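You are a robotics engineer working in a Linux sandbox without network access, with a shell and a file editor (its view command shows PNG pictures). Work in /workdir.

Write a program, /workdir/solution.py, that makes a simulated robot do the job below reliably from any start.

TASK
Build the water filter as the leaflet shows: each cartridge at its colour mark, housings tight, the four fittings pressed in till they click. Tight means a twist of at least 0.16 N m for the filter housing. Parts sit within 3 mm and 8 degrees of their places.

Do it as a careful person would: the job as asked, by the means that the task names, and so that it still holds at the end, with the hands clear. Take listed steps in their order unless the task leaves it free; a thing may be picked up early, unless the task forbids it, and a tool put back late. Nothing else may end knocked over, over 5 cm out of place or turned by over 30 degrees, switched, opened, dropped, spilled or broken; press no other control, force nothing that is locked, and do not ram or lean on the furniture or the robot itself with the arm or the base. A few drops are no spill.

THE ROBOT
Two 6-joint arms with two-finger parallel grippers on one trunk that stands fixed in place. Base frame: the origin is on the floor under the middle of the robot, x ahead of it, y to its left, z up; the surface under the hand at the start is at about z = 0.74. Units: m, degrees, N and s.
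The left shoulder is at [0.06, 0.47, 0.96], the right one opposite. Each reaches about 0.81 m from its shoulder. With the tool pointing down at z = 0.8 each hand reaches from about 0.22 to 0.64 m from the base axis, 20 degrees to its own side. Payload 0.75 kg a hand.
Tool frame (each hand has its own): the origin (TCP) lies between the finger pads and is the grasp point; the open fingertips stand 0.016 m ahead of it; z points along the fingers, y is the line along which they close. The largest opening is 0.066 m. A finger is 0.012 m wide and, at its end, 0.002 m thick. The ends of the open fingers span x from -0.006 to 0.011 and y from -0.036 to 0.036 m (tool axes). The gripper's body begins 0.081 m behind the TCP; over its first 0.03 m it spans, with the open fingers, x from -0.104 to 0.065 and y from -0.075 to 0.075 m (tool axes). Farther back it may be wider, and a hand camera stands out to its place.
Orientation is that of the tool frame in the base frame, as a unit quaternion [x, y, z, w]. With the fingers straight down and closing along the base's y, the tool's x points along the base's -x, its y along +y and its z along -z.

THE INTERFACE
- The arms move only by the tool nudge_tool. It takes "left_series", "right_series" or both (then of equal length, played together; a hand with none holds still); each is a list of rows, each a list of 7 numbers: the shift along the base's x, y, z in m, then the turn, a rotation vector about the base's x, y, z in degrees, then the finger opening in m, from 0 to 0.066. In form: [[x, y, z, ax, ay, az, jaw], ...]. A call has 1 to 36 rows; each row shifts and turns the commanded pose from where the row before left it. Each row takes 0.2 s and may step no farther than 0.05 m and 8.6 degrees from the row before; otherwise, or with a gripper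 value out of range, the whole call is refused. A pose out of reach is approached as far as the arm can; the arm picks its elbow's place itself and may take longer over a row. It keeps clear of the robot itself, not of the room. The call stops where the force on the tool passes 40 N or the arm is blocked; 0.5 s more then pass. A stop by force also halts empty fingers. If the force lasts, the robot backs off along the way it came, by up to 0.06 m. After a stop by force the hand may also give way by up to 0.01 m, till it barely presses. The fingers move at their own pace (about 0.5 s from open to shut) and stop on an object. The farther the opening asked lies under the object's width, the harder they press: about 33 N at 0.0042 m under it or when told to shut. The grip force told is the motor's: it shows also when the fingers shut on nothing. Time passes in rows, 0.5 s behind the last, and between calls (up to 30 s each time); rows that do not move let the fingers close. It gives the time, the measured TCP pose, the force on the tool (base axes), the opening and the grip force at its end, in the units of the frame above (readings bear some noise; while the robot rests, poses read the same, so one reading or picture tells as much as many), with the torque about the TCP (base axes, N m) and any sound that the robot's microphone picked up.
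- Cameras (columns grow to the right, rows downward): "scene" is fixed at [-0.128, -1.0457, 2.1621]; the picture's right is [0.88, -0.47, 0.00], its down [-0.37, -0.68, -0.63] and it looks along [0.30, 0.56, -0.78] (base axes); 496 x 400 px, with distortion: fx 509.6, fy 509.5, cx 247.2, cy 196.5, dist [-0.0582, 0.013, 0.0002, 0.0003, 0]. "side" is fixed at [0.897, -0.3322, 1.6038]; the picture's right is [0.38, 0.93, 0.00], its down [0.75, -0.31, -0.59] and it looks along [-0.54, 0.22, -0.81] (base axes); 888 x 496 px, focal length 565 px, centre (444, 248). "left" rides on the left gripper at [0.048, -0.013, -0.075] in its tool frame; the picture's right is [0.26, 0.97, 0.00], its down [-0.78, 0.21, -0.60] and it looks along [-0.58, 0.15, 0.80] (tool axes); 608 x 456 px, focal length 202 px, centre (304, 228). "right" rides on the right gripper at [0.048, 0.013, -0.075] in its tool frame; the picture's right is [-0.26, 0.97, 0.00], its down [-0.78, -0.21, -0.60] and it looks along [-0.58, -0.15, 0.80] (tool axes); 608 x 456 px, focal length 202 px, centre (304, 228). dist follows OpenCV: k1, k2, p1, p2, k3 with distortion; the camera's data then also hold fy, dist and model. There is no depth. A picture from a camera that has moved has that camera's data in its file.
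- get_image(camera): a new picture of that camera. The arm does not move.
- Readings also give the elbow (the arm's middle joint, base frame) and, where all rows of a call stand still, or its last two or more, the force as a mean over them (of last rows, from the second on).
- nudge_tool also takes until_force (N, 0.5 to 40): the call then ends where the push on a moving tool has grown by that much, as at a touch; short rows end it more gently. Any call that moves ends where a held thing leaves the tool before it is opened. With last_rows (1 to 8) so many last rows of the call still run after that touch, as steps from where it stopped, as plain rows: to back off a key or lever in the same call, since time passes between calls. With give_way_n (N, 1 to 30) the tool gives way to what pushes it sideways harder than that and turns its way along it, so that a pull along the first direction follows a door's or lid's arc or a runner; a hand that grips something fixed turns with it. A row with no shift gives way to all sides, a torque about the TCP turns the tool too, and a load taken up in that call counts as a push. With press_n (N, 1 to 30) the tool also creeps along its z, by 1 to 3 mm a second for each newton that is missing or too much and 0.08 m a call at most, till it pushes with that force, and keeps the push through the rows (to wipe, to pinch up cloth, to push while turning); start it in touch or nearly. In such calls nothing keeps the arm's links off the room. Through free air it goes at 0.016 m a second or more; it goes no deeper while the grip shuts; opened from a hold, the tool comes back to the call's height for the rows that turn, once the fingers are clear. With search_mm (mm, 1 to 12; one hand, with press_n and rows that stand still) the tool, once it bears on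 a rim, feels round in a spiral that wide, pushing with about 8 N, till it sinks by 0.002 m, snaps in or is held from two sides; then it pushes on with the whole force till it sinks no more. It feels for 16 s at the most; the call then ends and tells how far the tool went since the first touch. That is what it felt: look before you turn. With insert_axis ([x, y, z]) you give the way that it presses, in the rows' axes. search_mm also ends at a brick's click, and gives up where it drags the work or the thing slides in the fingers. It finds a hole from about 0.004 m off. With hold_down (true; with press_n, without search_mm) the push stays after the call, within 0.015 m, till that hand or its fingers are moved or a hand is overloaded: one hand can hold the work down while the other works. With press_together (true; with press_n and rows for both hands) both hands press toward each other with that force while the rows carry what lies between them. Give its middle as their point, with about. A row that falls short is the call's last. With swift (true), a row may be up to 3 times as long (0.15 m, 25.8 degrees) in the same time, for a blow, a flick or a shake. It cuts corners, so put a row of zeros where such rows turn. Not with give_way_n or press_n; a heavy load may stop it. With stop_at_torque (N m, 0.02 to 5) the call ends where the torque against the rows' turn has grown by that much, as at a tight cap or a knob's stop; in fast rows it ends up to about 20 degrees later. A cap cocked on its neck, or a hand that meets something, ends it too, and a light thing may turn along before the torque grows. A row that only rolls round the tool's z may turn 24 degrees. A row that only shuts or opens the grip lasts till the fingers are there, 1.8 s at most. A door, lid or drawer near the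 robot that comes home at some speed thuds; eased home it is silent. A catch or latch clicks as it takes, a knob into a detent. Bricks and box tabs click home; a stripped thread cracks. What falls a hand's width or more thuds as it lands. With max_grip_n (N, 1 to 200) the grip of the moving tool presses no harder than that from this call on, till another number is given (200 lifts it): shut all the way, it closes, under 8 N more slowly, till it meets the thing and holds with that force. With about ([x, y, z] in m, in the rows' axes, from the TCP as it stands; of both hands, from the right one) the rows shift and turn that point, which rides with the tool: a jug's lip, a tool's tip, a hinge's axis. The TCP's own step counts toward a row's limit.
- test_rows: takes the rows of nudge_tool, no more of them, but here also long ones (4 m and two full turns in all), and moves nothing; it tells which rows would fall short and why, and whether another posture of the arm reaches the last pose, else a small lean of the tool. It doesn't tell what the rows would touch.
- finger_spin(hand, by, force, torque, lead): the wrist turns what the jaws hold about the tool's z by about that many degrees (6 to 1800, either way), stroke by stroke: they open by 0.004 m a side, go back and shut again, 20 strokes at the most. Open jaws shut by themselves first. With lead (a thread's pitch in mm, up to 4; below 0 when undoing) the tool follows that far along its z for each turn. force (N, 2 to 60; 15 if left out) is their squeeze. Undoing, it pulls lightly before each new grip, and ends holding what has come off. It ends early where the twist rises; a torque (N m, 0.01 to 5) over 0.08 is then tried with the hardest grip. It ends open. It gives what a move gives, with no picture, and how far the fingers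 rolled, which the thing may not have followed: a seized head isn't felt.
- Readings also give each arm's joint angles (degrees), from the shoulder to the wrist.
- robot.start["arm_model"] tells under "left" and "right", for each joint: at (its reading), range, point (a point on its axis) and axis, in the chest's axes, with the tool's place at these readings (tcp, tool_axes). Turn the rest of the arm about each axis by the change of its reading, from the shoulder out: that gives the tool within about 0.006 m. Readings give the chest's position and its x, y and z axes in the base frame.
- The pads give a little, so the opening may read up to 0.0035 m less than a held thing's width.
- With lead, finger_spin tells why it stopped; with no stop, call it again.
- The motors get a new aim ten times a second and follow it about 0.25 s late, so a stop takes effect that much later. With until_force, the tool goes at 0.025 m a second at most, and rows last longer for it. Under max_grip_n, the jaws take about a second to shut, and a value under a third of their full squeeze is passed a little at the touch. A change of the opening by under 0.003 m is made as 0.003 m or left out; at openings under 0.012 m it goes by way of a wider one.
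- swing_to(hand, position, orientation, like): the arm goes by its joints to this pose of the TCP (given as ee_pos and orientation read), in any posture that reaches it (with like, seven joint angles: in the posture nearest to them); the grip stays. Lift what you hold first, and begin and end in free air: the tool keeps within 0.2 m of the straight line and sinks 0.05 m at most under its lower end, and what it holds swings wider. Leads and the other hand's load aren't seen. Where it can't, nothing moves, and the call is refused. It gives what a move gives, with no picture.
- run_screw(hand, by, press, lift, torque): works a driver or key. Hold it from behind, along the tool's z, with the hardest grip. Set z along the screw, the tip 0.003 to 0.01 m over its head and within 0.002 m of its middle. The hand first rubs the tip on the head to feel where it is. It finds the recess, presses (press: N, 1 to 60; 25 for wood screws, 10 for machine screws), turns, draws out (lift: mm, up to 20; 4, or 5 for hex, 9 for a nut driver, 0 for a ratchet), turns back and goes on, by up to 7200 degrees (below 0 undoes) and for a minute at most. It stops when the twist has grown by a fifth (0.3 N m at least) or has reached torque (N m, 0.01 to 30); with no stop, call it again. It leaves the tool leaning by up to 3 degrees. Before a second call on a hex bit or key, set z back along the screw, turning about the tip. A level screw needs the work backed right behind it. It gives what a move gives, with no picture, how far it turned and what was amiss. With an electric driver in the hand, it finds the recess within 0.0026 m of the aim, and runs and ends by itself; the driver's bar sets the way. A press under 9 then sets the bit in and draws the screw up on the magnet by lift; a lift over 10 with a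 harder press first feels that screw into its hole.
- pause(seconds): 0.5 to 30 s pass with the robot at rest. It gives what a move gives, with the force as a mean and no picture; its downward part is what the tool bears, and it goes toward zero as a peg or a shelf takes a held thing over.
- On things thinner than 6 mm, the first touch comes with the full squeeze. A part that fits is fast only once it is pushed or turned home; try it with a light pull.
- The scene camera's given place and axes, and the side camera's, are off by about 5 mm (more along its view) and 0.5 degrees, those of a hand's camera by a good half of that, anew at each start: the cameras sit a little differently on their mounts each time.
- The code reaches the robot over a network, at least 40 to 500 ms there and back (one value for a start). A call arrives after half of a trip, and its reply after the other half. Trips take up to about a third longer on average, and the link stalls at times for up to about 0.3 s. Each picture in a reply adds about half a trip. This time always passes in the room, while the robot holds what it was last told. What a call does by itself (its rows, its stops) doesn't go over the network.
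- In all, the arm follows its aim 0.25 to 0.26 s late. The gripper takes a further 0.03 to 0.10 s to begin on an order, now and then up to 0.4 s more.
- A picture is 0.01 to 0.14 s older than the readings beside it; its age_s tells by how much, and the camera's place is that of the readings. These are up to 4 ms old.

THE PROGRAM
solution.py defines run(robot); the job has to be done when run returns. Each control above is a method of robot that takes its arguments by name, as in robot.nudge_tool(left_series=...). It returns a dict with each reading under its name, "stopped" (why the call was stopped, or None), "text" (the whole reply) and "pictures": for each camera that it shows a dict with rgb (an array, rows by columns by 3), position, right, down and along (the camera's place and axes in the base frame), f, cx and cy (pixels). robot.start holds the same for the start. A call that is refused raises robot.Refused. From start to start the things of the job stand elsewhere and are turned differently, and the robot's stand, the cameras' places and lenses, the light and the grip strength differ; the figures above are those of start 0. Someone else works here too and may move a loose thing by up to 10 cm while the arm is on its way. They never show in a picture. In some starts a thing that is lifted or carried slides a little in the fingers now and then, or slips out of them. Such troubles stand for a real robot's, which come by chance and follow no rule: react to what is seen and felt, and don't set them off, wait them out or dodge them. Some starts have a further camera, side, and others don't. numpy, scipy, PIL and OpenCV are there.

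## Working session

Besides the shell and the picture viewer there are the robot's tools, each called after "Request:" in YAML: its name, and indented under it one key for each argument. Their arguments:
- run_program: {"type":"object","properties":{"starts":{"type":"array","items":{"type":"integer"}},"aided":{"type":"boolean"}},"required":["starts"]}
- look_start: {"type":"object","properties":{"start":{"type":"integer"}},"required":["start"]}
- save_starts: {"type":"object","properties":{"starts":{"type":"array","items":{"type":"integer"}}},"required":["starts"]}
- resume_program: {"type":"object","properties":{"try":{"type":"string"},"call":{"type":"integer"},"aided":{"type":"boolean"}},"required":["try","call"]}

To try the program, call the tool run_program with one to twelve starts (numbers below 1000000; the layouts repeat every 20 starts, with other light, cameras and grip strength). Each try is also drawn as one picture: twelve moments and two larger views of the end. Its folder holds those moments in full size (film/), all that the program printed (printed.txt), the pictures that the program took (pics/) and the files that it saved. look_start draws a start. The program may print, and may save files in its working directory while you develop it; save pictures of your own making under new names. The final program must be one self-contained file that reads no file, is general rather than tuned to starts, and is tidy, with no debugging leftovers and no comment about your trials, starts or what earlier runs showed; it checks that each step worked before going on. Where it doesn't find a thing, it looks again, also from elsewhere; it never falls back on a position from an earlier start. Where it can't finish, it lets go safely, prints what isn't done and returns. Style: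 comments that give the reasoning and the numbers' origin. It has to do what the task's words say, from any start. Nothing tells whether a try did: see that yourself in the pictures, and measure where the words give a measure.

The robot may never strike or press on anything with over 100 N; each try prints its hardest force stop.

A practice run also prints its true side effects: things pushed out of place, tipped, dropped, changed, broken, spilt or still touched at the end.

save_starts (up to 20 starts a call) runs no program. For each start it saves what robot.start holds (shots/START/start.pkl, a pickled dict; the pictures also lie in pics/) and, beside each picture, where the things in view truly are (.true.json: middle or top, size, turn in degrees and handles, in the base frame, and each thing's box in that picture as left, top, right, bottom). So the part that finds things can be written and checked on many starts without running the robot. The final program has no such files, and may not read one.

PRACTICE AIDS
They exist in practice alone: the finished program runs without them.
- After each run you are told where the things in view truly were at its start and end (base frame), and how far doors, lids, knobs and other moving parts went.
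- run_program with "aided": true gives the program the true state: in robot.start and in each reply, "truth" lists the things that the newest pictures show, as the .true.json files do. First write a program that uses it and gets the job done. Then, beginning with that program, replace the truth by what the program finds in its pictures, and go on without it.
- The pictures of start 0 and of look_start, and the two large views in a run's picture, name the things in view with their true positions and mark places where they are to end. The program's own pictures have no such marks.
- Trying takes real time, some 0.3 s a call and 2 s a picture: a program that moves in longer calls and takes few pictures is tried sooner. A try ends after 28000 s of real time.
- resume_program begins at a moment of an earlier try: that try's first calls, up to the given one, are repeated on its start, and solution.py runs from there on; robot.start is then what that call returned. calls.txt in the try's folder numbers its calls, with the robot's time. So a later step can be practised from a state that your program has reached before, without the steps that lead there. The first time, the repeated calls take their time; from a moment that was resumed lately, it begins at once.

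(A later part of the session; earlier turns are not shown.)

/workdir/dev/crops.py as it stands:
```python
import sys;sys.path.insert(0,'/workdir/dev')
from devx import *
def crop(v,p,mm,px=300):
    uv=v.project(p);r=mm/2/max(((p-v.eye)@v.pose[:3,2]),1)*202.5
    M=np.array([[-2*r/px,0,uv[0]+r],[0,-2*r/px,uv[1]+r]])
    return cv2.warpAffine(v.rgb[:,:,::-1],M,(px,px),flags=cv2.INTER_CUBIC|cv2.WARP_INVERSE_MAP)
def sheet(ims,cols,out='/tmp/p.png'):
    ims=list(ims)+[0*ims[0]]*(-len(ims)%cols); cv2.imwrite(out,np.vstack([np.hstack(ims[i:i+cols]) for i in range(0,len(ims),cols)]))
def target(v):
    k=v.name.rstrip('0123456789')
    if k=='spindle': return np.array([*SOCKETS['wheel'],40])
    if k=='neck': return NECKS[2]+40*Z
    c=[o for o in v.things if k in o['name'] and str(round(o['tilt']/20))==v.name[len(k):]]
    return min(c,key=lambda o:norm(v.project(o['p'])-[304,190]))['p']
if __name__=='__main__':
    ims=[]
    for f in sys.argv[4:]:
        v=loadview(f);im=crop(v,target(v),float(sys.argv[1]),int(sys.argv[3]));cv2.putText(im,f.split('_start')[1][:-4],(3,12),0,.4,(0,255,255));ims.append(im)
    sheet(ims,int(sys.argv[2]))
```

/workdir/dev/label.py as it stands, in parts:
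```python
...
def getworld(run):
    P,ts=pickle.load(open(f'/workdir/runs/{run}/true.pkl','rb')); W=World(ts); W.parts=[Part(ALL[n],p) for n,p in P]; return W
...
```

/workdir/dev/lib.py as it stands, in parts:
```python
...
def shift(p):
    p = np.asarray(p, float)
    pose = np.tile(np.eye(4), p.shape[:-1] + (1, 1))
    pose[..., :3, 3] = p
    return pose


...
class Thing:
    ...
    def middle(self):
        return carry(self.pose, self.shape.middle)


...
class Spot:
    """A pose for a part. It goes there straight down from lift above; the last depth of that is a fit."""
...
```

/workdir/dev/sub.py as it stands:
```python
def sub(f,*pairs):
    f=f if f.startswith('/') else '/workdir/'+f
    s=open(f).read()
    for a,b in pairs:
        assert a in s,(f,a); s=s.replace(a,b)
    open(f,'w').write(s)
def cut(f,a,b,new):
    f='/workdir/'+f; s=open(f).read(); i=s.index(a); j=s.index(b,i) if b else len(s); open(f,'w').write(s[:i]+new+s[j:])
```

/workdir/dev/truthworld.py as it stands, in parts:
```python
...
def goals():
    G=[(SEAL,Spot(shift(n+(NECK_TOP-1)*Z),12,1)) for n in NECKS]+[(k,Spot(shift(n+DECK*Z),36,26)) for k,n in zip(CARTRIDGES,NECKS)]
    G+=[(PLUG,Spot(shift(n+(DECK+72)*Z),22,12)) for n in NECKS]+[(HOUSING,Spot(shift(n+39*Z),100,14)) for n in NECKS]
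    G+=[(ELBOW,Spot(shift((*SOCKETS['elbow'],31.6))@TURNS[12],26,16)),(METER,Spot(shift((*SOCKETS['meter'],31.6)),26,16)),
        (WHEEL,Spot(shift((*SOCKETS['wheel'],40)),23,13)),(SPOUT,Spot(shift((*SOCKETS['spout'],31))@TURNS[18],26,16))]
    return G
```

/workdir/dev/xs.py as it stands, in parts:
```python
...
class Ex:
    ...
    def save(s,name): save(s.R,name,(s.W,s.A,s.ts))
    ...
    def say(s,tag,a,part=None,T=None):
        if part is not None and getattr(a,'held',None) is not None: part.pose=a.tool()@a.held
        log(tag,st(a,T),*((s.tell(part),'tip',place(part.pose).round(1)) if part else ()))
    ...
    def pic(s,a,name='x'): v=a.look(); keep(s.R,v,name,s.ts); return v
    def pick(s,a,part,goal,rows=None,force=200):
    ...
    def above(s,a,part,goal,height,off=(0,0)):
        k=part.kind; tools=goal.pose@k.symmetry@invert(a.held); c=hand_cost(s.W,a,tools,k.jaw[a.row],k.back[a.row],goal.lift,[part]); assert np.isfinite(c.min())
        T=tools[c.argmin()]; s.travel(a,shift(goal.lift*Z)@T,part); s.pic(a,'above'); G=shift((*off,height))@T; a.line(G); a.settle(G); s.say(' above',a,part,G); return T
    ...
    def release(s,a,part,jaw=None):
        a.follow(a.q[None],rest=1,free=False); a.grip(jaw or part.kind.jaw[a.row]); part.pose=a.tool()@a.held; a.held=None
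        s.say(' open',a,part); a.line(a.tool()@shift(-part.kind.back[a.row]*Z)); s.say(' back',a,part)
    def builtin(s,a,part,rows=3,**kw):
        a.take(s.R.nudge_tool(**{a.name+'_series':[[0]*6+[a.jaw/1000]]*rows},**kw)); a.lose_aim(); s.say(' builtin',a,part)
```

```bash
cd /workdir && cat src/e_arm.py src/f_plan.py src/g_sight.py src/i_job.py
```

```text
# ------------------------------------------------------------------ the arms
SIDES = {'left': 1, 'right': -1}
# The hand cameras in their tool frames, as the readings have them.
MOUNTS = {'left': axes((0.2569, 0.9664, -0.0005), (-0.7753, 0.2058, -0.597), (-0.5769, 0.1538, 0.8022), (48.5, -13.0, -74.0)),
          'right': axes((-0.256, 0.9667, -0.0005), (-0.7754, -0.2055, -0.5971), (-0.5773, -0.1525, 0.8022), (48.1, 12.8, -74.6))}
# What may be wrong in the readings, as standard deviations: six joint zeros, the camera's place and turn on
# its mount, the shoulder's place (with the first guess of the board's) and its tilt.
ERRORS = np.r_[np.array([2, 1, 1, 3, 2.5, 3]) * DEG, [4] * 3, [0.3 * DEG] * 3, 12, 12, 5, [0.6 * DEG] * 2]
# What that model leaves unexplained in one picture's camera pose.
JITTER = np.diag(np.r_[[0.35] * 3, [0.07 * DEG] * 3] ** 2)
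# At full stretch each joint hangs so far behind its aim, and friction holds it back so far whichever way it
# moves. The friction also ripples along the way, by about a sixth.
DROOP = np.array([0, -1.2, -0.75, 0, -0.15, 0]) * DEG
PLAY = np.array([0.25, 0.75, 0.5, 0.12, 0.17, 0.24]) * DEG
RIPPLE = PLAY / 6 + 0.02 * DEG
# Torque per lag of each joint, from the force readings when pressing on the board (N m per degree).
STIFFNESS = np.array([0.75, 4.6, 4.0, 0.18, 1.15, 0.18]) / DEG
# Edges of a finger's outline in the tool frame, y counted from its inner face: two ends and the outward direction.
FINGER_EDGES = np.array([[(7.4, 0.06, 16.31), (1.0, -0.12, 15.91), (0, -0.3, 1)],
                         [(-2.6, 0.29, 12.75), (-15.48, 3.82, -23.72), (-1, -1, 0)],
                         [(9.06, 3.79, 12.51), (14.97, 16.24, -16.5), (1, 0.3, 0.3)]])


class Arm:
    """One arm: its calibration against the board, and motion that allows for the joints' friction."""

    def __init__(self, robot, name, world):
        self.robot, self.name, self.world, self.stand = robot, name, world, world.stand
        point = np.array(robot.start['arm_model'][name]['point'][1])
        self.shoulder = shift(np.round(1000 * (point + robot.start['chest position'])))
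        self.errors, self.spread = np.zeros(len(ERRORS)), np.diag(ERRORS ** 2)
        self.sights, self.finger_sights = [], []
        self.take(robot.start)
        # Each joint's aim leads it by three learnt terms: an offset, the play and the ripple here.
        self.lead, self.way = np.c_[np.zeros(6), PLAY, np.zeros(6)], np.zeros(6)
        self.lead_spread = np.array([np.diag(row) for row in np.c_[0.6 * PLAY, 0.3 * PLAY, RIPPLE] ** 2])
        self.aim, self.jaw = self.aim_for(self.q, 0), OPEN

    # -- where things truly are
    def base(self, errors=None):
        errors = self.errors if errors is None else errors
        return self.stand @ self.shoulder @ shift(errors[12:15]) @ turn(np.r_[errors[15:17], 0])

    def tool(self, q=None):
        return self.base() @ forward((self.q if q is None else q) + self.errors[:6])

    def mount(self, errors=None):
        return moved(MOUNTS[self.name], (self.errors if errors is None else errors)[6:12])

    def camera(self, q, errors):
        return self.base(errors) @ forward(q + errors[:6]) @ self.mount(errors)

    def joints(self, tool):
        return wrap(inverse(invert(self.base()) @ tool) - self.errors[:6])

    def clearance(self, tools, jaw, without, limit):
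        """The room round hand and forearm. A fingertip may come nearer to the ground than to other things."""
        centres, radii = hand_balls(tools, jaw, SIDES[self.name])
        elbow, wrist, _ = links(np.nan_to_num(inverse(invert(self.base()) @ tools)))
        forearm = place(wrist)[:, None] + np.array([0.2, 0.4, 0.6])[:, None] * place(elbow - wrist)[:, None]
        centres, radii = np.concatenate([centres, carry(self.base(), forearm)], 1), np.r_[radii, 45, 45, 45]
        low = self.world.ground(centres[:, radii < 3]) - radii[radii < 3]
        return np.where(low.min(1) > 0.7, self.world.distance(centres, radii, without, limit, ground=3).min(1), low.min(1))

    def camera_slope(self, q):
        pose = self.camera(q, self.errors)
        nudges = np.diag(ERRORS * 1e-3)
        return pose, np.array([difference(self.camera(q, self.errors + d), pose) / d.sum() for d in nudges]).T

    def look(self):
        """A picture whose camera is placed by the fixed edges in it; it also refines the calibration."""
        picture = self.robot.get_image(camera=self.name)['pictures'][self.name]
        q = inverse(invert(self.shoulder) @ camera_pose(picture) @ invert(MOUNTS[self.name]))
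        pose, slope = self.camera_slope(q)
        view = View(picture, pose)
        centres, radii = hand_balls(pose @ invert(self.mount()), self.width)
        view.fingers = centres[:2 * len(FINGER)], radii[:2 * len(FINGER)]
        spread = slope @ self.spread @ slope.T + JITTER
        doubt = view.focal[0] * np.sqrt(np.trace(spread[3:, 3:]) + np.trace(spread[:3, :3]) / 200 ** 2)    # pixels
        stages = [(40, (5, 3, 2), 6000), (12, (3, 2, 1.5), 500), (5, (1.5, 1), 0)]
        information, share = register(view, self.world, spread, stages[0 if doubt > 6 else 1 if doubt > 2 else 2:])
        view.share = share
        if share > 0.3:
            # Neighbouring edge points share their errors, so they count for half.
            weight = np.linalg.inv(np.linalg.inv(information / 2 + 1e-9 * np.eye(6)) + JITTER)
            self.sights.append((q, view.pose, weight, slope))
            self.calibrate()
        else:
            view.move(pose)
        view.tool = view.pose @ invert(self.mount())
        return view

    def sight_fingers(self, view):
        """Finds the camera's place on its mount from the outline of the empty fingers."""
        share = np.linspace(0, 1, 9)[:, None]
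        points, along, outward = (np.vstack(column) for column in zip(*[
            ((a + (b - a) * share + self.width / 2 * Y) * flip, (b - a + 0 * share) * flip, (out + 0 * share) * flip)
            for a, b, out in FINGER_EDGES for flip in ((1, 1, 1), (1, -1, 1))]))
        kept, view.pose = view.pose, self.mount()
        spread = self.spread[6:12, 6:12] + JITTER
        for span, widths, tries in ((30, (4, 2), 3000), (6, (2, 1), 0), (4, (1,), 0)):
            pixels, normal, gain = view.across(points, along, outward)
            steps, colours = profiles(view.image, pixels, normal, span)
            grey = np.sqrt(colours.mean(2))
            dark = np.roll(grey, 5, axis=1) < 0.55
            found, weight = peaks(steps, dark * 2 * gaussian_filter1d(grey, 1.5, axis=1, order=1) / 0.03)
            jacobian = -np.c_[gain, np.cross(points - view.eye, gain)]
            _, x, information, matched = align(found, weight, jacobian, difference(self.mount(), view.pose),
                                               spread, widths, tries)
            view.pose = moved(view.pose, x)
        if matched.mean() > 0.5:
            self.finger_sights.append((difference(view.pose, MOUNTS[self.name]), information / 2))
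            self.calibrate()
        view.pose = kept
        return matched.mean()

    def calibrate(self):
        """Fits the errors to all sights; one that disagrees with the rest loses its weight."""
        self.sights = self.sights[:12] + self.sights[12:][-40:]
        q, poses, weights, slopes = (np.array(column) for column in zip(*self.sights))
        for step in range(4):
            information, pull = np.diag(ERRORS ** -2.0), -self.errors / ERRORS ** 2
            for mount, weight in self.finger_sights:
                information[6:12, 6:12] += weight
                pull[6:12] += weight @ (mount - self.errors[6:12])
            miss = difference(poses, self.camera(q, self.errors))
            trust = 1 / (1 + min(step, 1) * np.einsum('ni,nij,nj->n', miss, weights, miss) / 25)
            weighted = np.swapaxes(slopes, 1, 2) @ weights * trust[:, None, None]
            self.spread = np.linalg.inv(information + (weighted @ slopes).sum(0))
            self.errors = self.errors + self.spread @ (pull + np.einsum('nij,nj->i', weighted, miss))

    # -- motion
    def take(self, reply):
        """Keeps this arm's readings."""
        pose = shift(1000 * np.array(reply[self.name + '_ee_pos']))
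        pose[:3, :3] = Rotation.from_quat(reply[self.name + '_orientation']).as_matrix()
        self.q = inverse(invert(self.shoulder) @ pose)
        self.width = 1000 * reply[self.name + '_grip_width']
        self.force = spin(self.stand, np.array(reply.get(self.name + '_mean force', reply[self.name + '_contact_force'])))
        self.reply = reply

    @staticmethod
    def lead_terms(q, way):
        """The droop, and what the learnt terms are multiplied by. The shoulder's load grows with the stretch."""
        load = np.ones(np.shape(q))
        load[..., 1] = norm(place(links(q)[1])[..., :2]) / 590
        return DROOP * load, np.stack([1 + 0 * load, way * (0.3 + 0.7 * load), np.abs(way) + 0 * load], -1)

    def aim_for(self, q, way):
        droop, terms = self.lead_terms(q, way)
        return q + droop + dot(terms, self.lead)

    def send(self, aims, **options):
        """Commands these joint aims, one a row. Gives why the robot stopped, or None."""
        poses = forward(np.vstack([self.aim, aims]))
        rows = []
        for step in difference(poses[1:], poses[:-1]):
            parts = int(max(norm(step[:3]) / 49, norm(step[3:]) / (8.5 * DEG))) + 1
            rows += [[*(step[:3] / 1000 / parts).tolist(), *(step[3:] / DEG / parts).tolist(), self.jaw / 1000]] * parts
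        self.aim = aims[-1]
        for k in range(0, len(rows), 36):
            self.take(self.robot.nudge_tool(**{self.name + '_series': rows[k:k + 36]}, **options))
            if self.reply['stopped']:
                self.lose_aim()
                return self.reply['stopped']
        return None

    def lose_aim(self):
        """After a stop the robot takes the measured pose for its aim."""
        self.aim, self.way = self.q, np.zeros(6)
        self.lead_spread[:, 0, 0] += (0.5 * PLAY) ** 2

    def follow(self, path, pace=1.0, rest=4, free=True, short=0.0, **options):
        """Runs through joint positions at so much of the top speed. Each aim leads its joint by the friction.

        A joint that turns back stops short by so many ripples, so that the next correction goes the same way.
        """
        path = np.vstack([self.q, path])
        poses = forward(path)
        steps = difference(poses[1:], poses[:-1])
        cost = np.max([norm(steps[:, :3]) / 42, norm(steps[:, 3:]) / (7.5 * DEG),
                       np.abs(np.diff(path, axis=0)).max(1) / (10 * DEG)], axis=0) / pace + 1e-6
        clock = np.r_[0, np.cumsum(cost)]
        count = int(np.ceil(clock[-1] + min(clock[-1], 1)))
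        speed = np.minimum(np.minimum(np.arange(count) + 1, np.arange(count, 0, -1)), 2)       # ease in and out
        marks = np.r_[0, np.cumsum(speed)] / speed.sum() * clock[-1]
        path = np.stack([np.interp(marks, clock, joint) for joint in path.T], -1)
        ways, reach = [np.zeros(6)], path[0]
        for q in path[1:]:
            going = np.abs(q - reach) > 0.012 * DEG
            ways.append(np.where(going, np.sign(q - reach), ways[-1]))
            reach = np.where(going, q, reach)
        ways[0] = ways[1]                                              # the first row only takes up the play
        travel = np.abs(np.diff(path, axis=0)).sum(0)
        kept = np.where(ways[-1] == self.way, np.exp(-travel / DEG), ways[-1] == 0)
        self.lead[:, 2] *= kept
        self.lead_spread[:, 2] *= kept[:, None]
        self.lead_spread[:, :, 2] *= kept[:, None]
        self.lead_spread[:, 2, 2] += RIPPLE ** 2 * (1 - kept ** 2)
        self.lead_spread[:, 0, 0] += PLAY ** 2 * (0.001 + 0.1 * travel.max())
        aims = self.aim_for(path, np.array(ways))
        aims -= short * RIPPLE * ways[-1] * (ways[-1] != self.way)
        self.way = np.where(ways[-1] == 0, self.way, ways[-1])
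        # A joint creeps on while its aim leads it, so the last row takes the lead away again.
        relax = [self.aim_for(path[-1], 0)] if rest else []
        stopped = self.send(np.vstack([aims] + [aims[-1]] * rest + relax), **options)
        if free and rest >= 2 and not stopped:
            self.learn_lead(aims[-1], ways[-1], np.abs(self.q - path[0]) > 0.03 * DEG)
        return stopped

    def learn_lead(self, aim, way, went):
        """A Kalman step for each joint that has moved, or that stuck although it should have."""
        surprise, terms = aim - self.aim_for(self.q, way), self.lead_terms(self.q, way)[1]
        for j in np.nonzero((way != 0) & (went | (surprise * way > 0)))[0]:
            pull = self.lead_spread[j] @ terms[j]
            gain = pull / (terms[j] @ pull + (0.01 * DEG) ** 2)
            self.lead[j] += gain * surprise[j]
            self.lead_spread[j] += np.diag([0, (0.015 * PLAY[j]) ** 2, 0]) - np.outer(gain, pull)
        self.lead[:, 1] = np.clip(self.lead[:, 1], 0.2 * PLAY, 2.5 * PLAY)

    def line(self, tool, pace=0.3, **options):
        """Moves the tool straight to a pose."""
        step = difference(tool, self.tool())
        count = int(max(norm(step[:3]) / 5, norm(step[3:]) / (3 * DEG))) + 1
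        return self.follow(self.joints(between(self.tool(), tool, count)), pace, **options)

    def settle(self, tool, within=0.4):
        """Corrects a small miss."""
        for _ in range(4):
            miss = difference(tool, self.tool())
            if norm(miss[:3]) < within and norm(miss[3:]) < within * DEG:
                break
            self.line(tool, rest=3, short=0.7)

    def bend(self, force, point, twist=(0, 0, 0)):
        """How far the aims must lead the joints for the hand to push with this force (N) at this point."""
        slope = difference(self.tool(self.q + 1e-5 * np.eye(6)), self.tool()) / 1e-5
        moment = np.cross(point - place(self.tool()), force) / 1000 + twist
        return (slope[:, :3] @ force / 1000 + slope[:, 3:] @ moment) / STIFFNESS

    def grip(self, jaw, **options):
        self.jaw = float(np.clip(jaw, 0, OPEN))
        return self.send(np.array([self.aim]), **options)
# ------------------------------------------------------------------ planning
class Trouble(Exception):
    """A step did not work."""


class Spot:
    """A pose for a part. It goes there straight down from lift above; the last depth of that is a fit."""

    def __init__(self, pose, lift=25.0, depth=0.0, cost=0.0):
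        self.pose, self.lift, self.depth, self.cost = pose, lift, depth, cost


def hand_cost(world, arm, tools, jaw, back, lift, without):
    """What speaks against tool poses that are also backed off along the fingers and lifted; inf if one cannot be."""
    shape = tools.shape[:-2]
    tools, jaw, back = tools.reshape(-1, 4, 4), np.broadcast_to(jaw, shape).ravel(), np.broadcast_to(back, shape).ravel()
    cost = np.full(len(tools), np.inf)
    left = np.nonzero(tools[:, 2, 2] < 0.1)[0]
    if len(left):
        left = left[slack(arm.joints(tools[left])) > 0]
    if len(left):
        retreat = shift(-back[left, None] * Z)
        q = arm.joints(np.stack([tools[left], tools[left] @ retreat, shift(lift * Z) @ tools[left]]))
        room, swing = slack(q).min(0), np.nan_to_num(np.abs(q - q[0])).max((0, 2))
        cost[left] = np.where((room > 0) & (swing < 45 * DEG), (6 / (np.maximum(room, 0) / DEG + 4)) ** 2 + swing ** 2, np.inf)
        cost[left] += 0.5 * (1 + tools[left, 2, 2]) + 0.05 * q[0, :, 5] ** 2
    for share in (0, 0.3, 0.65, 1):
        left = np.nonzero(np.isfinite(cost))[0]
        if len(left):
            gap = arm.clearance(tools[left] @ shift(-share * back[left, None] * Z), jaw[left], without, 10)
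            cost[left] += np.where(gap > 1, (1 if share == 0 else 0.3) * (5 / (np.maximum(gap, 1) + 1)) ** 2, np.inf)
    return cost.reshape(shape)


def grasp_costs(world, arm, part, spot):
    kind = part.kind
    tools = spot.pose @ kind.grasps
    return kind.cost[:, None] / 2 + hand_cost(world, arm, tools, kind.jaw[:, None], kind.back[:, None], spot.lift, [part])


def resting(world, shape, poses):
    """These poses, lowered till the shape touches the table, the board or the manifold."""
    points = carry(poses, shape.feet)
    floor = np.where(slab(points, MANIFOLD, 24.5, np.inf) < 0, DECK, np.where(slab(points, BOARD, 0, np.inf) < 0, 0, TABLE))
    return shift((floor - points[..., 2]).max(-1)[..., None] * Z) @ poses


def stopovers(world, part, rng):
    """Endless free places on the board where a part can be left, to be taken anew."""
    kind = part.kind
    rests = [rest for rest in kind.rests if rest[1] is not None]
    for _ in range(20000):
        yaw = turn(Z, rng.uniform(0, 2 * np.pi))
        if kind.holders and (not rests or rng.random() < 0.3):
            x, y, top = kind.holders[rng.integers(len(kind.holders))]
            spot = Spot(shift((x, y, 0)) @ yaw, top + 12, top, 2)
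            points = carry(spot.pose, kind.shape.skin)
            points = points[points[:, 2] > top + 10]
        else:
            attitude, cost = rests[rng.integers(len(rests))]
            at = rng.uniform(np.array(BOARD[0]) + 40, np.array(BOARD[1]) - 40)
            pose = resting(world, kind.shape, shift((*at, 0)) @ yaw @ attitude @ shift(-kind.shape.middle))
            spot, points = Spot(pose, cost=cost), carry(pose, kind.shape.skin)
            if slab(points, MANIFOLD, 24.5, np.inf).min() < 15 or slab(points, BOARD, 0, np.inf).max() > -15:
                continue
        if world.distance(points, without=[part], ground=50).min() > 8:
            yield spot


def route(world, arms, part, start, goal, known=()):
    """The cheapest chain of transfers to the goal, as a list of (arm, grasp row, spot).

    Stopovers are drawn till a chain is good enough; what counts as good grows with their number.
    """
    def table(spot):
        return np.concatenate([grasp_costs(world, arm, part, spot).min(1) for arm in arms])

    spots, draws = [start, goal], chain(known, stopovers(world, part, world.rng))
    tables = [table(start), table(goal)]
    if not np.isfinite(tables).any(1).all():
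        raise Trouble(f'no room to grasp the {part.kind.name}')
    hops = np.full((2, 2), (tables[0] + tables[1]).min())
    while True:
        total, before = dijkstra(hops + [3 + spot.cost for spot in spots], indices=0, return_predecessors=True)
        if total[1] - goal.cost < 11 + 0.35 * len(spots):
            break
        spot = next(draws, None)
        if spot is None or len(spots) > 250:
            raise Trouble(f'no way to carry the {part.kind.name} to its place')
        spots.append(spot)
        tables.append(table(spot))
        hops = np.pad(hops, (0, 1))
        hops[-1] = hops[:, -1] = (np.array(tables) + tables[-1]).min(1)
    steps, at = [], 1
    while at:
        arm, row = divmod(np.argmin(tables[before[at]] + tables[at]), len(part.kind.grasps))
        steps.insert(0, (arms[arm], row, spots[at]))
        at = before[at]
    world.last = total[1], len(spots)
    return steps


def way(world, arm, goal, part=None):
    """Joint positions that take the hand, with the part it holds, to the goal: up as far as needed, over, down."""
    raises = np.array([(0, -up, fold, 0, 0, 0) for up, fold in
                       ((0, 0), (5, 0), (10, 0), (10, 8), (17, 2), (20, 14), (27, 4), (36, 22), (45, 10))]) * DEG
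    best = None
    for first, last in sorted(product(raises, raises), key=lambda pair: -pair[0][1] - pair[1][1]):
        corners = [arm.q, np.clip(arm.q + first, LOW, HIGH), np.clip(goal + last, LOW, HIGH), goal]
        path = np.vstack([arm.q] + [np.linspace(a, b, int(np.abs(b - a) @ LEVERS / 22) + 2)[1:]
                                    for a, b in zip(corners, corners[1:])])
        tools = arm.tool(path)
        gap = arm.clearance(tools, arm.width if part else arm.jaw, [part], 22)
        if part:
            points = carry(tools @ invert(arm.tool()) @ part.pose, part.shape.skin[::3])
            gap = np.minimum(gap, world.distance(points, without=[part], limit=22).min(1))
        # Fast moves stray by some millimetres and cut corners, so the room asked for grows away from the ends.
        gone = np.r_[0, np.cumsum(np.abs(np.diff(path, axis=0)) @ LEVERS)]
        wanted = np.minimum(np.minimum(gap[0] + 0.15 * gone, gap[-1] + 0.15 * (gone[-1] - gone)) - 2, 20)
        lack = (wanted - gap).max()
        if best is None or lack < best[0]:
            best = lack, gap.min() - min(gap[0], gap[-1], 3), path[1:]
        if lack <= 0:
            break
    if best[1] < -1:
        raise Trouble('no free way for the arm')
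    return best[2], 1.0 if best[0] <= 0 else 0.4
# ------------------------------------------------------------- finding things
def find_board(views):
    """The robot's base in the work frame, to about 15 mm, and the share of all green that the board explains."""
    def level(x, y, z):
        return np.stack(np.broadcast_arrays(np.arange(*x, 5.0)[:, None], np.arange(*y, 5.0), z), -1)

    table, patch, green = level((0, 1000), (-900, 900), 740 - TABLE), level((-140, 350), (-500, 500), 0), 0
    for view in views:
        r, g, b = np.moveaxis(sample(cv2.GaussianBlur(view.image, (0, 0), 1), view.project(table)), -1, 0)
        green = green + np.float32(view.shows(table) & (g > 1.06 * r + 0.01) & (g > 1.1 * b + 0.01))
    fits = []
    for yaw in range(-20, 21):
        local = spin(turn(Z, -yaw * DEG), patch)
        bare = np.float32((slab(local, BOARD, 0, 1) < 0) & (slab(local, MANIFOLD, 24.5, 1) > 0))
        score = cv2.matchTemplate(green, cv2.GaussianBlur(bare, (0, 0), 2), cv2.TM_CCORR)
        origin = table[np.unravel_index(score.argmax(), score.shape)] - patch[0, 0]
        fits.append((invert(shift(origin) @ turn(Z, yaw * DEG)), score.max() / max(green.sum(), 1) - 2e-4 * yaw ** 2))
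    return max(fits, key=lambda fit: fit[1])
# ------------------------------------------------------------------- the job
PARK = np.array([0, -30, 115, 0, 80, 0]) * DEG
# The left hand's poses for the first look round (the right hand's are mirrored): place, then in degrees the
# heading away from the arm's own, the lean from upright, and the roll. They vary so as to calibrate the arm.
SURVEY = [((20, 150, 230), 0, 5, 0), ((60, 90, 190), 20, 30, 0), ((40, 120, 210), -20, 15, 70), ((110, 60, 190), -25, 45, 0),
          ((210, 230, 220), 0, 25, -50), ((200, 360, 220), 10, 20, 20), ((30, 420, 200), 20, 10, -30), ((-10, 290, 200), 0, 10, 0)]


def hand_pose(arm, at, heading, lean, roll):
    towards = np.array(at) - place(arm.base())
    heading = np.arctan2(towards[1], towards[0]) + heading * DEG
    return shift(at) @ turn(Z, heading) @ turn(Y, np.pi - lean * DEG) @ turn(Z, roll * DEG)
```

```bash
cd /workdir && cat dev/devx.py dev/xs.py dev/label.py dev/truthworld.py dev/plantest.py; cat solution.py
```

```text
"""Practice helpers."""
import re,sys,pickle,time,json,glob
sys.path.insert(0,'/workdir/dev')
import lib
from lib import *
np.set_printoptions(precision=2,suppress=True,linewidth=220)
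class Rec:
    def __init__(s,robot,n=0):
        s._r=robot; s.start=robot.start; s.Refused=robot.Refused; s.f=open('rec.pkl','wb'); s.n=n; s.truth={}; s.t=0; s._d('start',{},robot.start)
    def _d(s,n,kw,r):
        r2=dict(r); r2['pictures']={k:{a:b for a,b in v.items() if a!='rgb'} for k,v in r.get('pictures',{}).items()}
        s.t=r.get('time',s.t); s.last=r
        pickle.dump((n,kw,r2,s.n),s.f); s.f.flush()
    def __getattr__(s,n):
        if n.startswith('_'): raise AttributeError(n)
        def call(**kw):
            r=getattr(s._r,n)(**kw); s.n+=1; s._d(n,kw,r); return r
        return call
    def __reduce__(s): return (int,(s.n,))
LOG=None
def log(*a):
    global LOG
    if LOG is None: LOG=open('log.txt','w')
    print(*a,file=LOG,flush=True)
def things(r):
    t=r['truth']; return t['things'] if isinstance(t,dict) else t
def true_stand(r):
    S={tuple(o['centre']) for o in things(r) if o['name']=='housing seal'}; assert len(S)==3
    c=np.mean(list(S),0)*1000; return shift([-c[0],-c[1],-751])
def ori(az,tilt,roll=0,p=(0,0,0)):
    return shift(p)@turn(Z,az*DEG)@turn(Y,(180-tilt)*DEG)@turn(Z,roll*DEG)
def jmove(a,T,**kw):
    q=a.joints(T); assert np.isfinite(q).all(),'reach'
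    return a.follow(np.linspace(a.q,q,30)[1:],**kw)
def heading(a,p): d=np.array(p)-place(a.base()); return np.arctan2(d[1],d[0])/DEG
def st(a,T=None):
    r=a.reply;h=a.name;s='#%d t%.0f %s '%(a.robot.n,r['time'],h[0])
    if T is not None: d=difference(a.tool(),T); s+='err %s %s '%(d[:3].round(1),(d[3:]/DEG).round(1))
    else: s+='at %s '%place(a.tool()).round(1)
    s+='lag%s F%s Tz%.2f w%.1f g%.0f'%(((a.aim-a.aim_for(a.q,0))/DEG).round(1),a.force.round(0),r[h+'_wrist_torque'][2],a.width,r[h+'_finger_force'])
    s=re.sub(r' +',' ',s).replace('[ ','[').replace(' ]',']').replace('. ',' ').replace('.]',']')
    known=('stops so far','time','stopped','text','truth','pictures','chest')
    ex={k:v for k,v in r.items() if not k.startswith(('left_','right_')+known) and 'joints allow' not in k}
    return s+(' STOP '+r['stopped'] if r['stopped'] else '')+(' '+str(ex) if ex else '')
def save(R,name,obj): pickle.dump((R.n,obj),open('ck_%s.pkl'%name,'wb')); log('CHECKPOINT',name,R.n)
def tr(R,stand,*names):
    return [(o['name'],carry(stand,np.array(o['centre'])*1000).round(1).tolist(),o['tilt'],o['yaw']) for o in things(R.last) if any(n in o['name'] for n in names)]
def park(a): a.follow(np.linspace(a.q,PARK,30)[1:])
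def truths(R,stand): return [dict(o,p=carry(stand,np.array(o['centre'])*1000)) for o in things(R.last)] if 'truth' in R.last else []
def keep(R,v,name,stand):
    pickle.dump((name,v.pose,v.tool,(v.image*255+.5).astype(np.uint8),truths(R,stand),v.fingers),open('v_%03d_%s.pkl'%(R.n,name),'wb'))
def loadview(f):
    name,pose,tool,rgb,T,*more=pickle.load(open(f,'rb')); v=View(dict(rgb=rgb,f=202.5,cx=304,cy=228),pose); v.tool=tool; v.things=T; v.name=name; v.rgb=rgb
    c,r=hand_balls(tool,66); v.fingers=more[0] if more else (c[:2*len(FINGER)],r[:2*len(FINGER)])
    return v
def boot(robot):
    R=Rec(robot); stand,share=find_board([View(p,camera_pose(p)) for c,p in robot.start['pictures'].items() if c in ('scene','side')])
    W=World(stand); A={h:Arm(R,h,W) for h in SIDES}; ts=true_stand(robot.start); V=[]
    for h,a in A.items(): v=a.look(); f=a.sight_fingers(v); log(h,'share %.2f fing %.2f'%(v.share,f)); park(a)
    for h,a in A.items():
        s=SIDES[h]
        for p,az,tilt,roll in SURVEY:
            for back in range(0,200,20):
                T=shift(-back*unit((np.array(p)*[1,s,1]-place(a.base()))*[1,1,0]))@hand_pose(a,np.array(p)*[1,s,1],az*s,tilt,roll*s)
                if slack(a.joints(T))>0: break
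            else: log('skip',p); continue
            jmove(a,T); v=a.look(); f=a.sight_fingers(v); log(st(a,T),back,'share %.2f fing %.2f'%(v.share,f)); keep(R,v,'survey'+h[0],ts); V.append(v)
        park(a)
    return R,ts,W,A,V
def find(R,stand,name,near,src=None):
    c=[(carry(stand,np.array(o['centre'])*1000),o) for o in things(src or R.last) if name in o['name']]
    return min(c,key=lambda t:norm(t[0][:2]-np.array(near)[:2])) if c else (None,None)
def tell(R,stand,name,near):
    p,o=find(R,stand,name,near); return 'unseen' if p is None else '%s tilt %s yaw %s'%(p,o['tilt'],o['yaw'])
def hop(a,T,z=200):
    """up, across, down"""
    c=a.tool(); 
    if c[2,3]<z-5: a.line(shift((z-c[2,3])*Z)@c,pace=.8,rest=0)
    assert slack(a.joints(T))>-.1,(a.joints(T)/DEG)
    jmove(a,shift(max(0,z-T[2,3])*Z)@T); a.line(T,pace=.7)
def pick(a,T,jaw=66,force=200,z=200):
    a.jaw=jaw; hop(a,shift(35*Z)@T,z); a.settle(shift(35*Z)@T,1); a.line(T); a.settle(T,.7); log('at grasp',st(a,T))
    a.grip(0,max_grip_n=force); log('shut',st(a,T))
def down(R,stand,a,T,depth,step,name,fmax=25):
    for d in np.arange(step,depth+.01,step):
        G=shift(-d*Z)@T; q=a.joints(G); way=np.sign(q-a.joints(shift(Z)@G))*(abs(q-a.joints(shift(Z)@G))>.01*DEG)
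        s=a.send(np.array([a.aim_for(q,way)]*3)); a.way=way
        log(' d%.0f'%d,st(a,G),tell(R,stand,name,place(G)))
        if s or a.force[2]>fmax: break
def resume(robot,f):
    n,(W,A,*more)=pickle.load(open('/workdir/runs/'+f,'rb')); R=Rec(robot,n)
    for a in A.values(): a.robot=R
    return (R,W,A,*more)
"""Rough skills for experiments."""
from label import *
from truthworld import goals
class Ex:
    def __init__(s,robot,run,ck='cal'):
        if ck=='cal':
            s.R,W0,s.A,s.ts=resume(robot,run+'/ck_cal.pkl'); s.W=getworld(run); s.W.stand=W0.stand
            for a in s.A.values(): a.world=s.W
        else:
            s.R,s.W,s.A,s.ts=resume(robot,run+'/ck_%s.pkl'%ck)
            for p in s.W.parts: p.kind=ALL[p.kind.name]; p.shape=p.kind.shape
    def save(s,name): save(s.R,name,(s.W,s.A,s.ts))
    def part(s,kind,near=(0,0)): return min((p for p in s.W.parts if p.kind is kind and not p.fitted),key=lambda p:norm(p.middle[:2]-np.array(near)[:2]))
    def tell(s,part):
        c=[o for o in truths(s.R,s.ts) if kind_of(o) is part.kind]
        if not c: return 'unseen'
        o=min(c,key=lambda o:norm(o['p']-part.middle)); extra={k:v for k,v in o.items() if k not in ('name','centre','size','yaw','tilt','foot_top_z','box','p')}
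        return 'T%s t%s y%s%s'%(str(o['p']).replace('.','').replace('  ',' '),o['tilt'],round(o['yaw']),extra or '')
    def say(s,tag,a,part=None,T=None):
        if part is not None and getattr(a,'held',None) is not None: part.pose=a.tool()@a.held
        log(tag,st(a,T),*((s.tell(part),'tip',place(part.pose).round(1)) if part else ()))
    def travel(s,a,T,part=None):
        path,pace=way(s.W,a,a.joints(T),part); stop=a.follow(path,pace); assert not stop,stop
        if part: part.pose=a.tool()@a.held
    def park(s,a): s.travel(a,a.tool(PARK))
    def pic(s,a,name='x'): v=a.look(); keep(s.R,v,name,s.ts); return v
    def pick(s,a,part,goal,rows=None,force=200):
        k=part.kind; c=grasp_costs(s.W,a,part,Spot(part.pose)); tot=c.min(1)+grasp_costs(s.W,a,part,goal).min(1)+(0 if rows is None else np.where(rows,0,np.inf))
        row=tot.argmin(); assert np.isfinite(tot[row]); g=k.grasps[row,c[row].argmin()]; a.row=row
        log('pick',k.name,'cost %.1f'%tot[row],'grasp at',place(g),'lean %.0f'%(np.arccos(-g[2,2])/DEG),'cam','below' if g[2,0]<0 else 'above')
        a.jaw=k.jaw[row]; s.travel(a,part.pose@g@shift(-k.back[row]*Z)); v=s.pic(a,'pre')
        flat=abs(part.pose[2,2])>.999
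        m,pose=plainfit(s.W,part,[v],doubt(shift(part.middle),part.pose,[.7,.7,.05],[.05,.05,.05 if flat else 1]),[(4,(2,1))]*2); log(' refit %.2f'%m,difference(pose,part.pose)[:3]); part.pose=pose
        T=part.pose@g; a.line(T@shift(-8*Z)); a.line(T); a.settle(T,.6); a.grip(0,max_grip_n=force); s.say(' shut',a,part,T)
        held=invert(a.tool())@part.pose; a.held=shift(-carry(held,place(g))[1]*Y)@held
        a.line(shift(30*Z)@a.tool()); s.say(' up',a,part)
    def above(s,a,part,goal,height,off=(0,0)):
        k=part.kind; tools=goal.pose@k.symmetry@invert(a.held); c=hand_cost(s.W,a,tools,k.jaw[a.row],k.back[a.row],goal.lift,[part]); assert np.isfinite(c.min())
        T=tools[c.argmin()]; s.travel(a,shift(goal.lift*Z)@T,part); s.pic(a,'above'); G=shift((*off,height))@T; a.line(G); a.settle(G); s.say(' above',a,part,G); return T
    def lower(s,a,part,G,dz,force=0,tag=''):
        """aim at G lowered by dz, plus feed-forward"""
        T=shift(-dz*Z)@G; q=a.joints(T); d=q-a.joints(shift(Z)@T); way=np.sign(d)*(abs(d)>.01*DEG)
        aim=a.aim_for(q,way)+a.bend(-force*Z,place(a.tool()@a.held) if a.held is not None else place(a.tool())); n=int(np.abs(aim-a.aim).max()/DEG)+1
        stop=a.send(np.vstack([np.linspace(a.aim,aim,n+1)[1:],aim,aim])); a.way=way; s.say(' %sd%.0f f%.0f'%(tag,dz,force),a,part,T); return stop
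    def release(s,a,part,jaw=None):
        a.follow(a.q[None],rest=1,free=False); a.grip(jaw or part.kind.jaw[a.row]); part.pose=a.tool()@a.held; a.held=None
        s.say(' open',a,part); a.line(a.tool()@shift(-part.kind.back[a.row]*Z)); s.say(' back',a,part)
    def builtin(s,a,part,rows=3,**kw):
        a.take(s.R.nudge_tool(**{a.name+'_series':[[0]*6+[a.jaw/1000]]*rows},**kw)); a.lose_aim(); s.say(' builtin',a,part)
"""True poses (truth + plain edge fit) for the survey runs, and labelled colours."""
import sys;sys.path.insert(0,'/workdir/dev')
from crops import *
from truthworld import kind_of
def doubt(frame,pose,shifts,turns):
    s=np.zeros((6,6)); s[:3,:3]=s[3:,3:]=frame[:3,:3]; s[:3,3:]=np.cross(frame[:3,:3].T,place(pose)-place(frame)).T
    return s@np.diag(np.r_[shifts,np.array(turns)*DEG]**2)@s.T
def plainfit(W,part,V,spread,stages):
    prior=pose=part.pose
    for span,widths in stages:
        R=[]
        for v in V:
            p,al,out,col=part.shape.outline(carry(invert(pose),v.eye)); P=carry(pose,p); ok=v.sees(P,W,[part])
            if ok.sum()<5: continue
            pix,n,gain=v.across(P[ok],spin(pose,al[ok]),spin(pose,out[ok])); steps,c=profiles(v.image,pix,n,span)
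            R.append((*peaks(steps,norm(2*gaussian_filter1d(np.sqrt(c),1.5,axis=1,order=1))/.05),np.c_[gain,np.cross(P[ok]-place(pose),gain)]))
        if not R: return 0,pose
        s,x,I,m=align(*map(np.concatenate,zip(*R)),difference(prior,pose),spread,widths); pose=moved(pose,x)
    return m.mean(),pose
def load(run):
    V=[loadview(f) for f in sorted(glob.glob(f'/workdir/runs/{run}/v_*survey*'))]
    T=list({(o['name'],tuple(o['centre'])):o for v in V for o in v.things if kind_of(o)}.values())
    U=[]
    for o in T:
        if not any(u['name']==o['name'] and norm(u['p']-o['p'])<8 for u in U): U.append(o)
    return V,U
def trueworld(run):
    V,T=load(run); n,(W0,A,ts)=pickle.load(open(f'/workdir/runs/{run}/ck_cal.pkl','rb')); W=World(ts)
    for o in T:
        k=kind_of(o); o['p']=o['p']+[.45,-.45,0]
        part=Part(k,shift(o['p'])@turn(Z,o['yaw']*DEG)@turn(Y,o['tilt']*DEG)@shift(-k.shape.middle)); part.o=o
        if o['tilt'] in (0,180) or k is SPOUT: W.parts.append(part)
        o['part']=part
    for o in T:
        part=o['part'];k=part.kind
        if part in W.parts: continue
        near=sorted([v for v in V if v.sees(o['p'][None])[0]],key=lambda v:norm(v.eye-o['p']))[:4]
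        C=[shift(o['p'])@turn(Z,y*DEG)@turn(Y,o['tilt']*DEG)@turn(Z,s*DEG)@shift(-k.shape.middle) for y in range(0,360,12) for s in ((90,-90) if k is ELBOW else (0,))]
        res=[]
        for c in C: part.pose=c; res.append(plainfit(W,part,near,doubt(shift(o['p']),c,[.4]*3,[.4,.4,6]),[(5,(2,1))]))
        res.sort(key=lambda t:-t[0]); part.pose=res[0][1]; m,part.pose=plainfit(W,part,near,doubt(shift(o['p']),part.pose,[.4]*3,[.4,.4,6]),[(3,(1,))]*2)
        print(run,k.name,o['tilt'],'%.2f'%m,end='; '); W.parts.append(part)
    print(len(W.parts)); return [(p.kind.name,p.pose) for p in W.parts],ts
ALL={k.name:k for k in CARTRIDGES+[SEAL,PLUG,HOUSING,ELBOW,METER,WHEEL,SPOUT]}
def getworld(run):
    P,ts=pickle.load(open(f'/workdir/runs/{run}/true.pkl','rb')); W=World(ts); W.parts=[Part(ALL[n],p) for n,p in P]; return W
if __name__=='__main__':
    for run in sys.argv[1:]: pickle.dump(trueworld(run),open(f'/workdir/runs/{run}/true.pkl','wb'))
"""A world from the practice truth (yaw and tilt only, so lying parts need the convention found here)."""
from devx import *
KINDS={'seal':SEAL,'white':CARTRIDGES[0],'carbon':CARTRIDGES[1],'orange':CARTRIDGES[2],'plug':PLUG,'filter housing':HOUSING,'elbow':ELBOW,'meter':METER,'handwheel':WHEEL,'spout':SPOUT}
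def kind_of(o): return next((k for n,k in KINDS.items() if n in o['name']),None)
def goals():
    G=[(SEAL,Spot(shift(n+(NECK_TOP-1)*Z),12,1)) for n in NECKS]+[(k,Spot(shift(n+DECK*Z),36,26)) for k,n in zip(CARTRIDGES,NECKS)]
    G+=[(PLUG,Spot(shift(n+(DECK+72)*Z),22,12)) for n in NECKS]+[(HOUSING,Spot(shift(n+39*Z),100,14)) for n in NECKS]
    G+=[(ELBOW,Spot(shift((*SOCKETS['elbow'],31.6))@TURNS[12],26,16)),(METER,Spot(shift((*SOCKETS['meter'],31.6)),26,16)),
        (WHEEL,Spot(shift((*SOCKETS['wheel'],40)),23,13)),(SPOUT,Spot(shift((*SOCKETS['spout'],31))@TURNS[18],26,16))]
    return G
from label import *
from truthworld import goals
def test(run):
    W=getworld(run); n,(W0,A,ts)=pickle.load(open(f'/workdir/runs/{run}/ck_cal.pkl','rb'))
    arms=list(A.values())
    for a in arms: a.world=W
    G=goals(); out=[]; t0=time.time()
    order=[0,1,2,4,3,5,6,7,8,10,9,11,12,13,14,15]
    free={k:sorted([p for p in W.parts if p.kind is k],key=lambda p:-p.middle[1]) for k in ALL.values()}
    assign=[free[k].pop(0) for k,_ in G]
    for i in order:
        k,goal=G[i]; part=assign[i]
        try:
            steps=route(W,arms,part,Spot(part.pose,28 if k is SPOUT else 25),goal)
            d=''.join(a.name[0].upper()+('h' if s.depth and s is not goal else '' if s is goal else '%d'%round(np.arccos(np.clip(s.pose[2,2],-1,1))/DEG)) for a,r,s in steps)
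            out.append('%s:%s %.0f%s'%(k.name[:3],d,W.last[0],'/%d'%W.last[1] if W.last[1]>2 else ''))
        except Trouble as e: out.append('%s:FAIL(%s)'%(k.name[:3],str(e)[:8]))
        part.pose=goal.pose
    print(run[4:],'%.0fs'%(time.time()-t0),' '.join(out),flush=True)
for run in sys.argv[1:]: test(run)
import sys; sys.path.insert(0,'/workdir/dev')
from xs import *
def run(robot):
    x=Ex(robot,'013_start7'); a=x.A['left']; G=goals()
    part=x.part(CARTRIDGES[0]); goal=G[3][1]
    x.pick(a,part,goal); T=x.above(a,part,goal,30,(1.5,1.5)); x.save('cart')
    x.builtin(a,part,press_n=8,search_mm=4,insert_axis=[0,0,-1]); log(a.reply['text'][:600]); x.pic(a)
    a.take(x.R.pause(seconds=1)); x.say('pause',a,part)
```

```bash
cd /workdir && ls runs/014_start7 runs/014_start7/pics | head -50; cat runs/014_start7/log.txt; python3 - <<'E'
import sys;sys.path.insert(0,'dev')
from label import *
for r in (7,0):
    W=getworld('013_start%d'%r)
    for p in W.parts: print(r,p.kind.name,p.middle.round(0),'axis',p.pose[:3,2].round(2))
E
```

```text
runs/014_start7:
calls.txt
ck_cart.pkl
film
film.png
log.txt
pics
printed.txt
rec.pkl
solution.py
v_040_pre.pkl
v_048_above.pkl
v_055_x.pkl

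runs/014_start7/pics:
052_left.json
052_left.png
063_left.json
063_left.png
072_left.json
072_left.png
pick white cartridge cost 1.2 grasp at [ 2.12  2.12 54.  ] lean 0 cam below
 refit 0.83 [0.15 0.13 0.02]
 shut #45 t99 l err [0.1 -0 0.4] [0.1 0.3 0] lag[0 -0.1 0.3 -0.1 -0.4 0.1] F[-2 0 -0] Tz-0.03 w35.4 g33 T[ 87 289 43] t0 y-90 tip [ 87.6 288.7   0. ]
 up #46 t102 l at [91.6 286.3 84.3] lag[-0.1 -0.2 0.2 0 -0.1 -0] F[1 -0 -3] Tz-0.01 w35.4 g32 T[ 89 289 73] t0 y-90 tip [ 89.4 288.5  29.9]
 above #53 t116 l err [2 -0.9 1.9] [-0.3 -0.4 -0] lag[-0 0.1 0.2 0.1 0.1 -0.1] F[3 -1 -0] Tz0.08 w35.4 g33 T[193 117 106] t0 y-75 tip [193.2 116.1  63.3]
CHECKPOINT cart 53
 builtin #54 t125 l at [191.1 113.5 89.5] lag[-0 1.3 0.6 0.3 0.1 -0.2] F[1 -0 7] Tz0.04 w35.4 g33 STOP stopped in row 3 (left hand): it sank and bears again, or is held from two sides; the commanded pose is now the measured one {'the left tool went since the first touch': [-0.0055, -0.0002, -0.0221]} T[189 115 78] t1 y-75 tip [189.8 114.3  35. ]
time: 125.1
left_ee_pos: [0.5112, 0.2242, 0.8398]
left_orientation: [0.228, 0.973, -0.011, 0.016]
left_contact_force: [0.1, 0.1, 1.0]
left_mean force: [1.2, -0.52, 6.84]
left_wrist_torque: [0.12, 0.11, 0.04]
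left_grip_width: 0.0354
left_finger_force: 32.8
left_joint angles: [28.3, 38.0, 0.0, 75.7, 0.8, 64.2, 1.5]
left_elbow: [0.264, 0.3601, 1.1599]
right_ee_pos: [0.3112, -0.4723, 1.0842]
right_orientation: [-0.001, 0.991, -0.001, 0.131]
right_contact_force: [1.1, 1.0, 0.6]
right_mean force: [-0.02, 0.13, 0.04]
right_wrist_torque: [-0.02, 0.02, -0.03]
right_grip_width: 0.066
right_finger_force:
pause #56 t127 l at [191.4 113.3 89.6] lag[-0 1.4 0.6 0.3 0.2 -0.2] F[1 -0 1] Tz-0.01 w35.4 g32 T[189 115 78] t1 y-75 tip [190.2 114.1  35.1]
7 seal [ 0. 88. 14.] axis [0. 0. 1.]
7 white cartridge [ 87. 289.  42.] axis [0. 0. 1.]
7 plug [262. 217.   1.] axis [0. 0. 1.]
7 seal [ 0. -0. 14.] axis [0. 0. 1.]
7 black cartridge [-17. 358.  42.] axis [0. 0. 1.]
7 plug [ 27. 281.  12.] axis [0. 0. 1.]
7 seal [  0. -88.  14.] axis [0. 0. 1.]
7 orange cartridge [ 87. 215.  42.] axis [0. 0. 1.]
7 plug [324. 275.   1.] axis [ 0. -0. -1.]
7 housing [190. 225.  49.] axis [0. 0. 1.]
7 housing [190. 325.  49.] axis [0. 0. 1.]
7 spout [ 190. -340.   71.] axis [ 0.   -0.07  1.  ]
7 handwheel [  27. -379.   10.] axis [0. 0. 1.]
7 meter [  53. -325.   18.] axis [0. 0. 1.]
7 housing [ 150. -235.   29.] axis [ 0.65 -0.76 -0.03]
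7 elbow [ 225. -304.    8.] axis [-0.95  0.3   0.01]
0 seal [ 0. 88. 14.] axis [0. 0. 1.]
0 white cartridge [104. 279.  42.] axis [0. 0. 1.]
0 plug [-21. 352.  12.] axis [0. 0. 1.]
0 seal [ 0. -0. 14.] axis [0. 0. 1.]
0 black cartridge [ 88. 411.  42.] axis [0. 0. 1.]
0 plug [ 43. 145.  12.] axis [0. 0. 1.]
0 seal [  0. -88.  14.] axis [0. 0. 1.]
0 orange cartridge [110. 218.  42.] axis [0. 0. 1.]
0 plug [ 66. 339.  12.] axis [0. 0. 1.]
0 spout [ 190. -340.   71.] axis [ 0.   -0.07  1.  ]
0 handwheel [ 65. -27.  10.] axis [0. 0. 1.]
0 meter [  46. -227.   18.] axis [0. 0. 1.]
0 housing [183. 221.  29.] axis [-1.   -0.04 -0.01]
0 housing [217. 341.  28.] axis [ 0.03 -1.   -0.02]
0 housing [ 148. -222.   28.] axis [ 0.85 -0.53 -0.04]
0 elbow [   5. -364.    9.] axis [-0.12 -0.99  0.  ]
```

View /workdir/start0/pics/000_side.png

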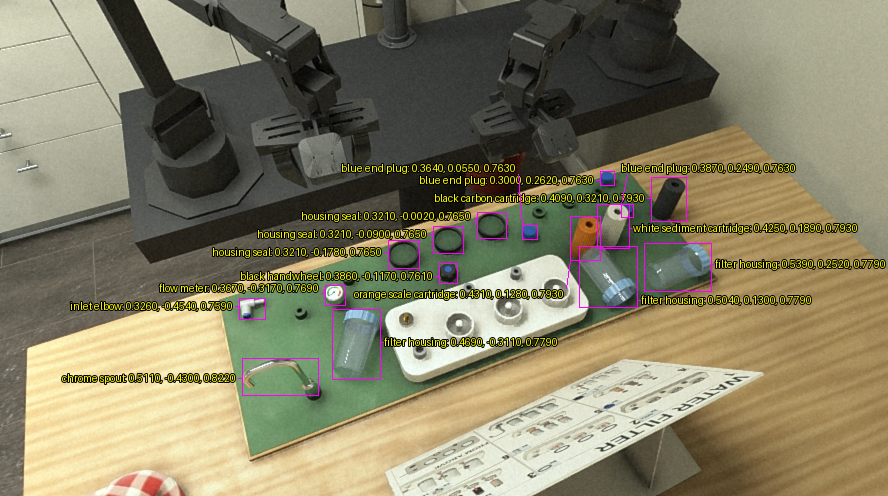

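```bash
cd /workdir && python3 - <<'E'
import sys;sys.path.insert(0,'dev')
from sub import *
sub('dev/truthworld.py',("Spot(shift(n+DECK*Z),36,26)","Spot(shift(n+36*Z),32,22)"),("shift(n+(DECK+72)*Z)","shift(n+108*Z)"))
E
cat > solution.py <<'E'
import sys; sys.path.insert(0,'/workdir/dev')
from xs import *
def run(robot):
    x=Ex(robot,'014_start7','cart'); a=x.A['left']; G=goals()
    part=x.part(CARTRIDGES[0])
    x.builtin(a,part,press_n=8,search_mm=4,insert_axis=[0,0,-1])
    x.builtin(a,part,rows=12,press_n=20,insert_axis=[0,0,-1])
    x.release(a,part); part.pose=G[3][1].pose; part.fitted=True; x.pic(a,'cartdone'); x.say('after',a,part)
    part=x.part(PLUG,(27,281)); goal=G[6][1]
    x.pick(a,part,goal); T=x.above(a,part,goal,16,(1.5,-1.5)); x.save('plug')
    x.builtin(a,part,press_n=8,search_mm=4,insert_axis=[0,0,-1]); x.pic(a)
    x.builtin(a,part,rows=12,press_n=20,insert_axis=[0,0,-1])
    x.release(a,part); part.pose=goal.pose; part.fitted=True; x.pic(a,'plugdone'); x.say('after',a,part)
    part=x.part(HOUSING,(190,325)); goal=G[9][1]
    x.pick(a,part,goal); T=x.above(a,part,goal,20,(0,0)); x.save('housing')
E
```

```text
(no output)
```

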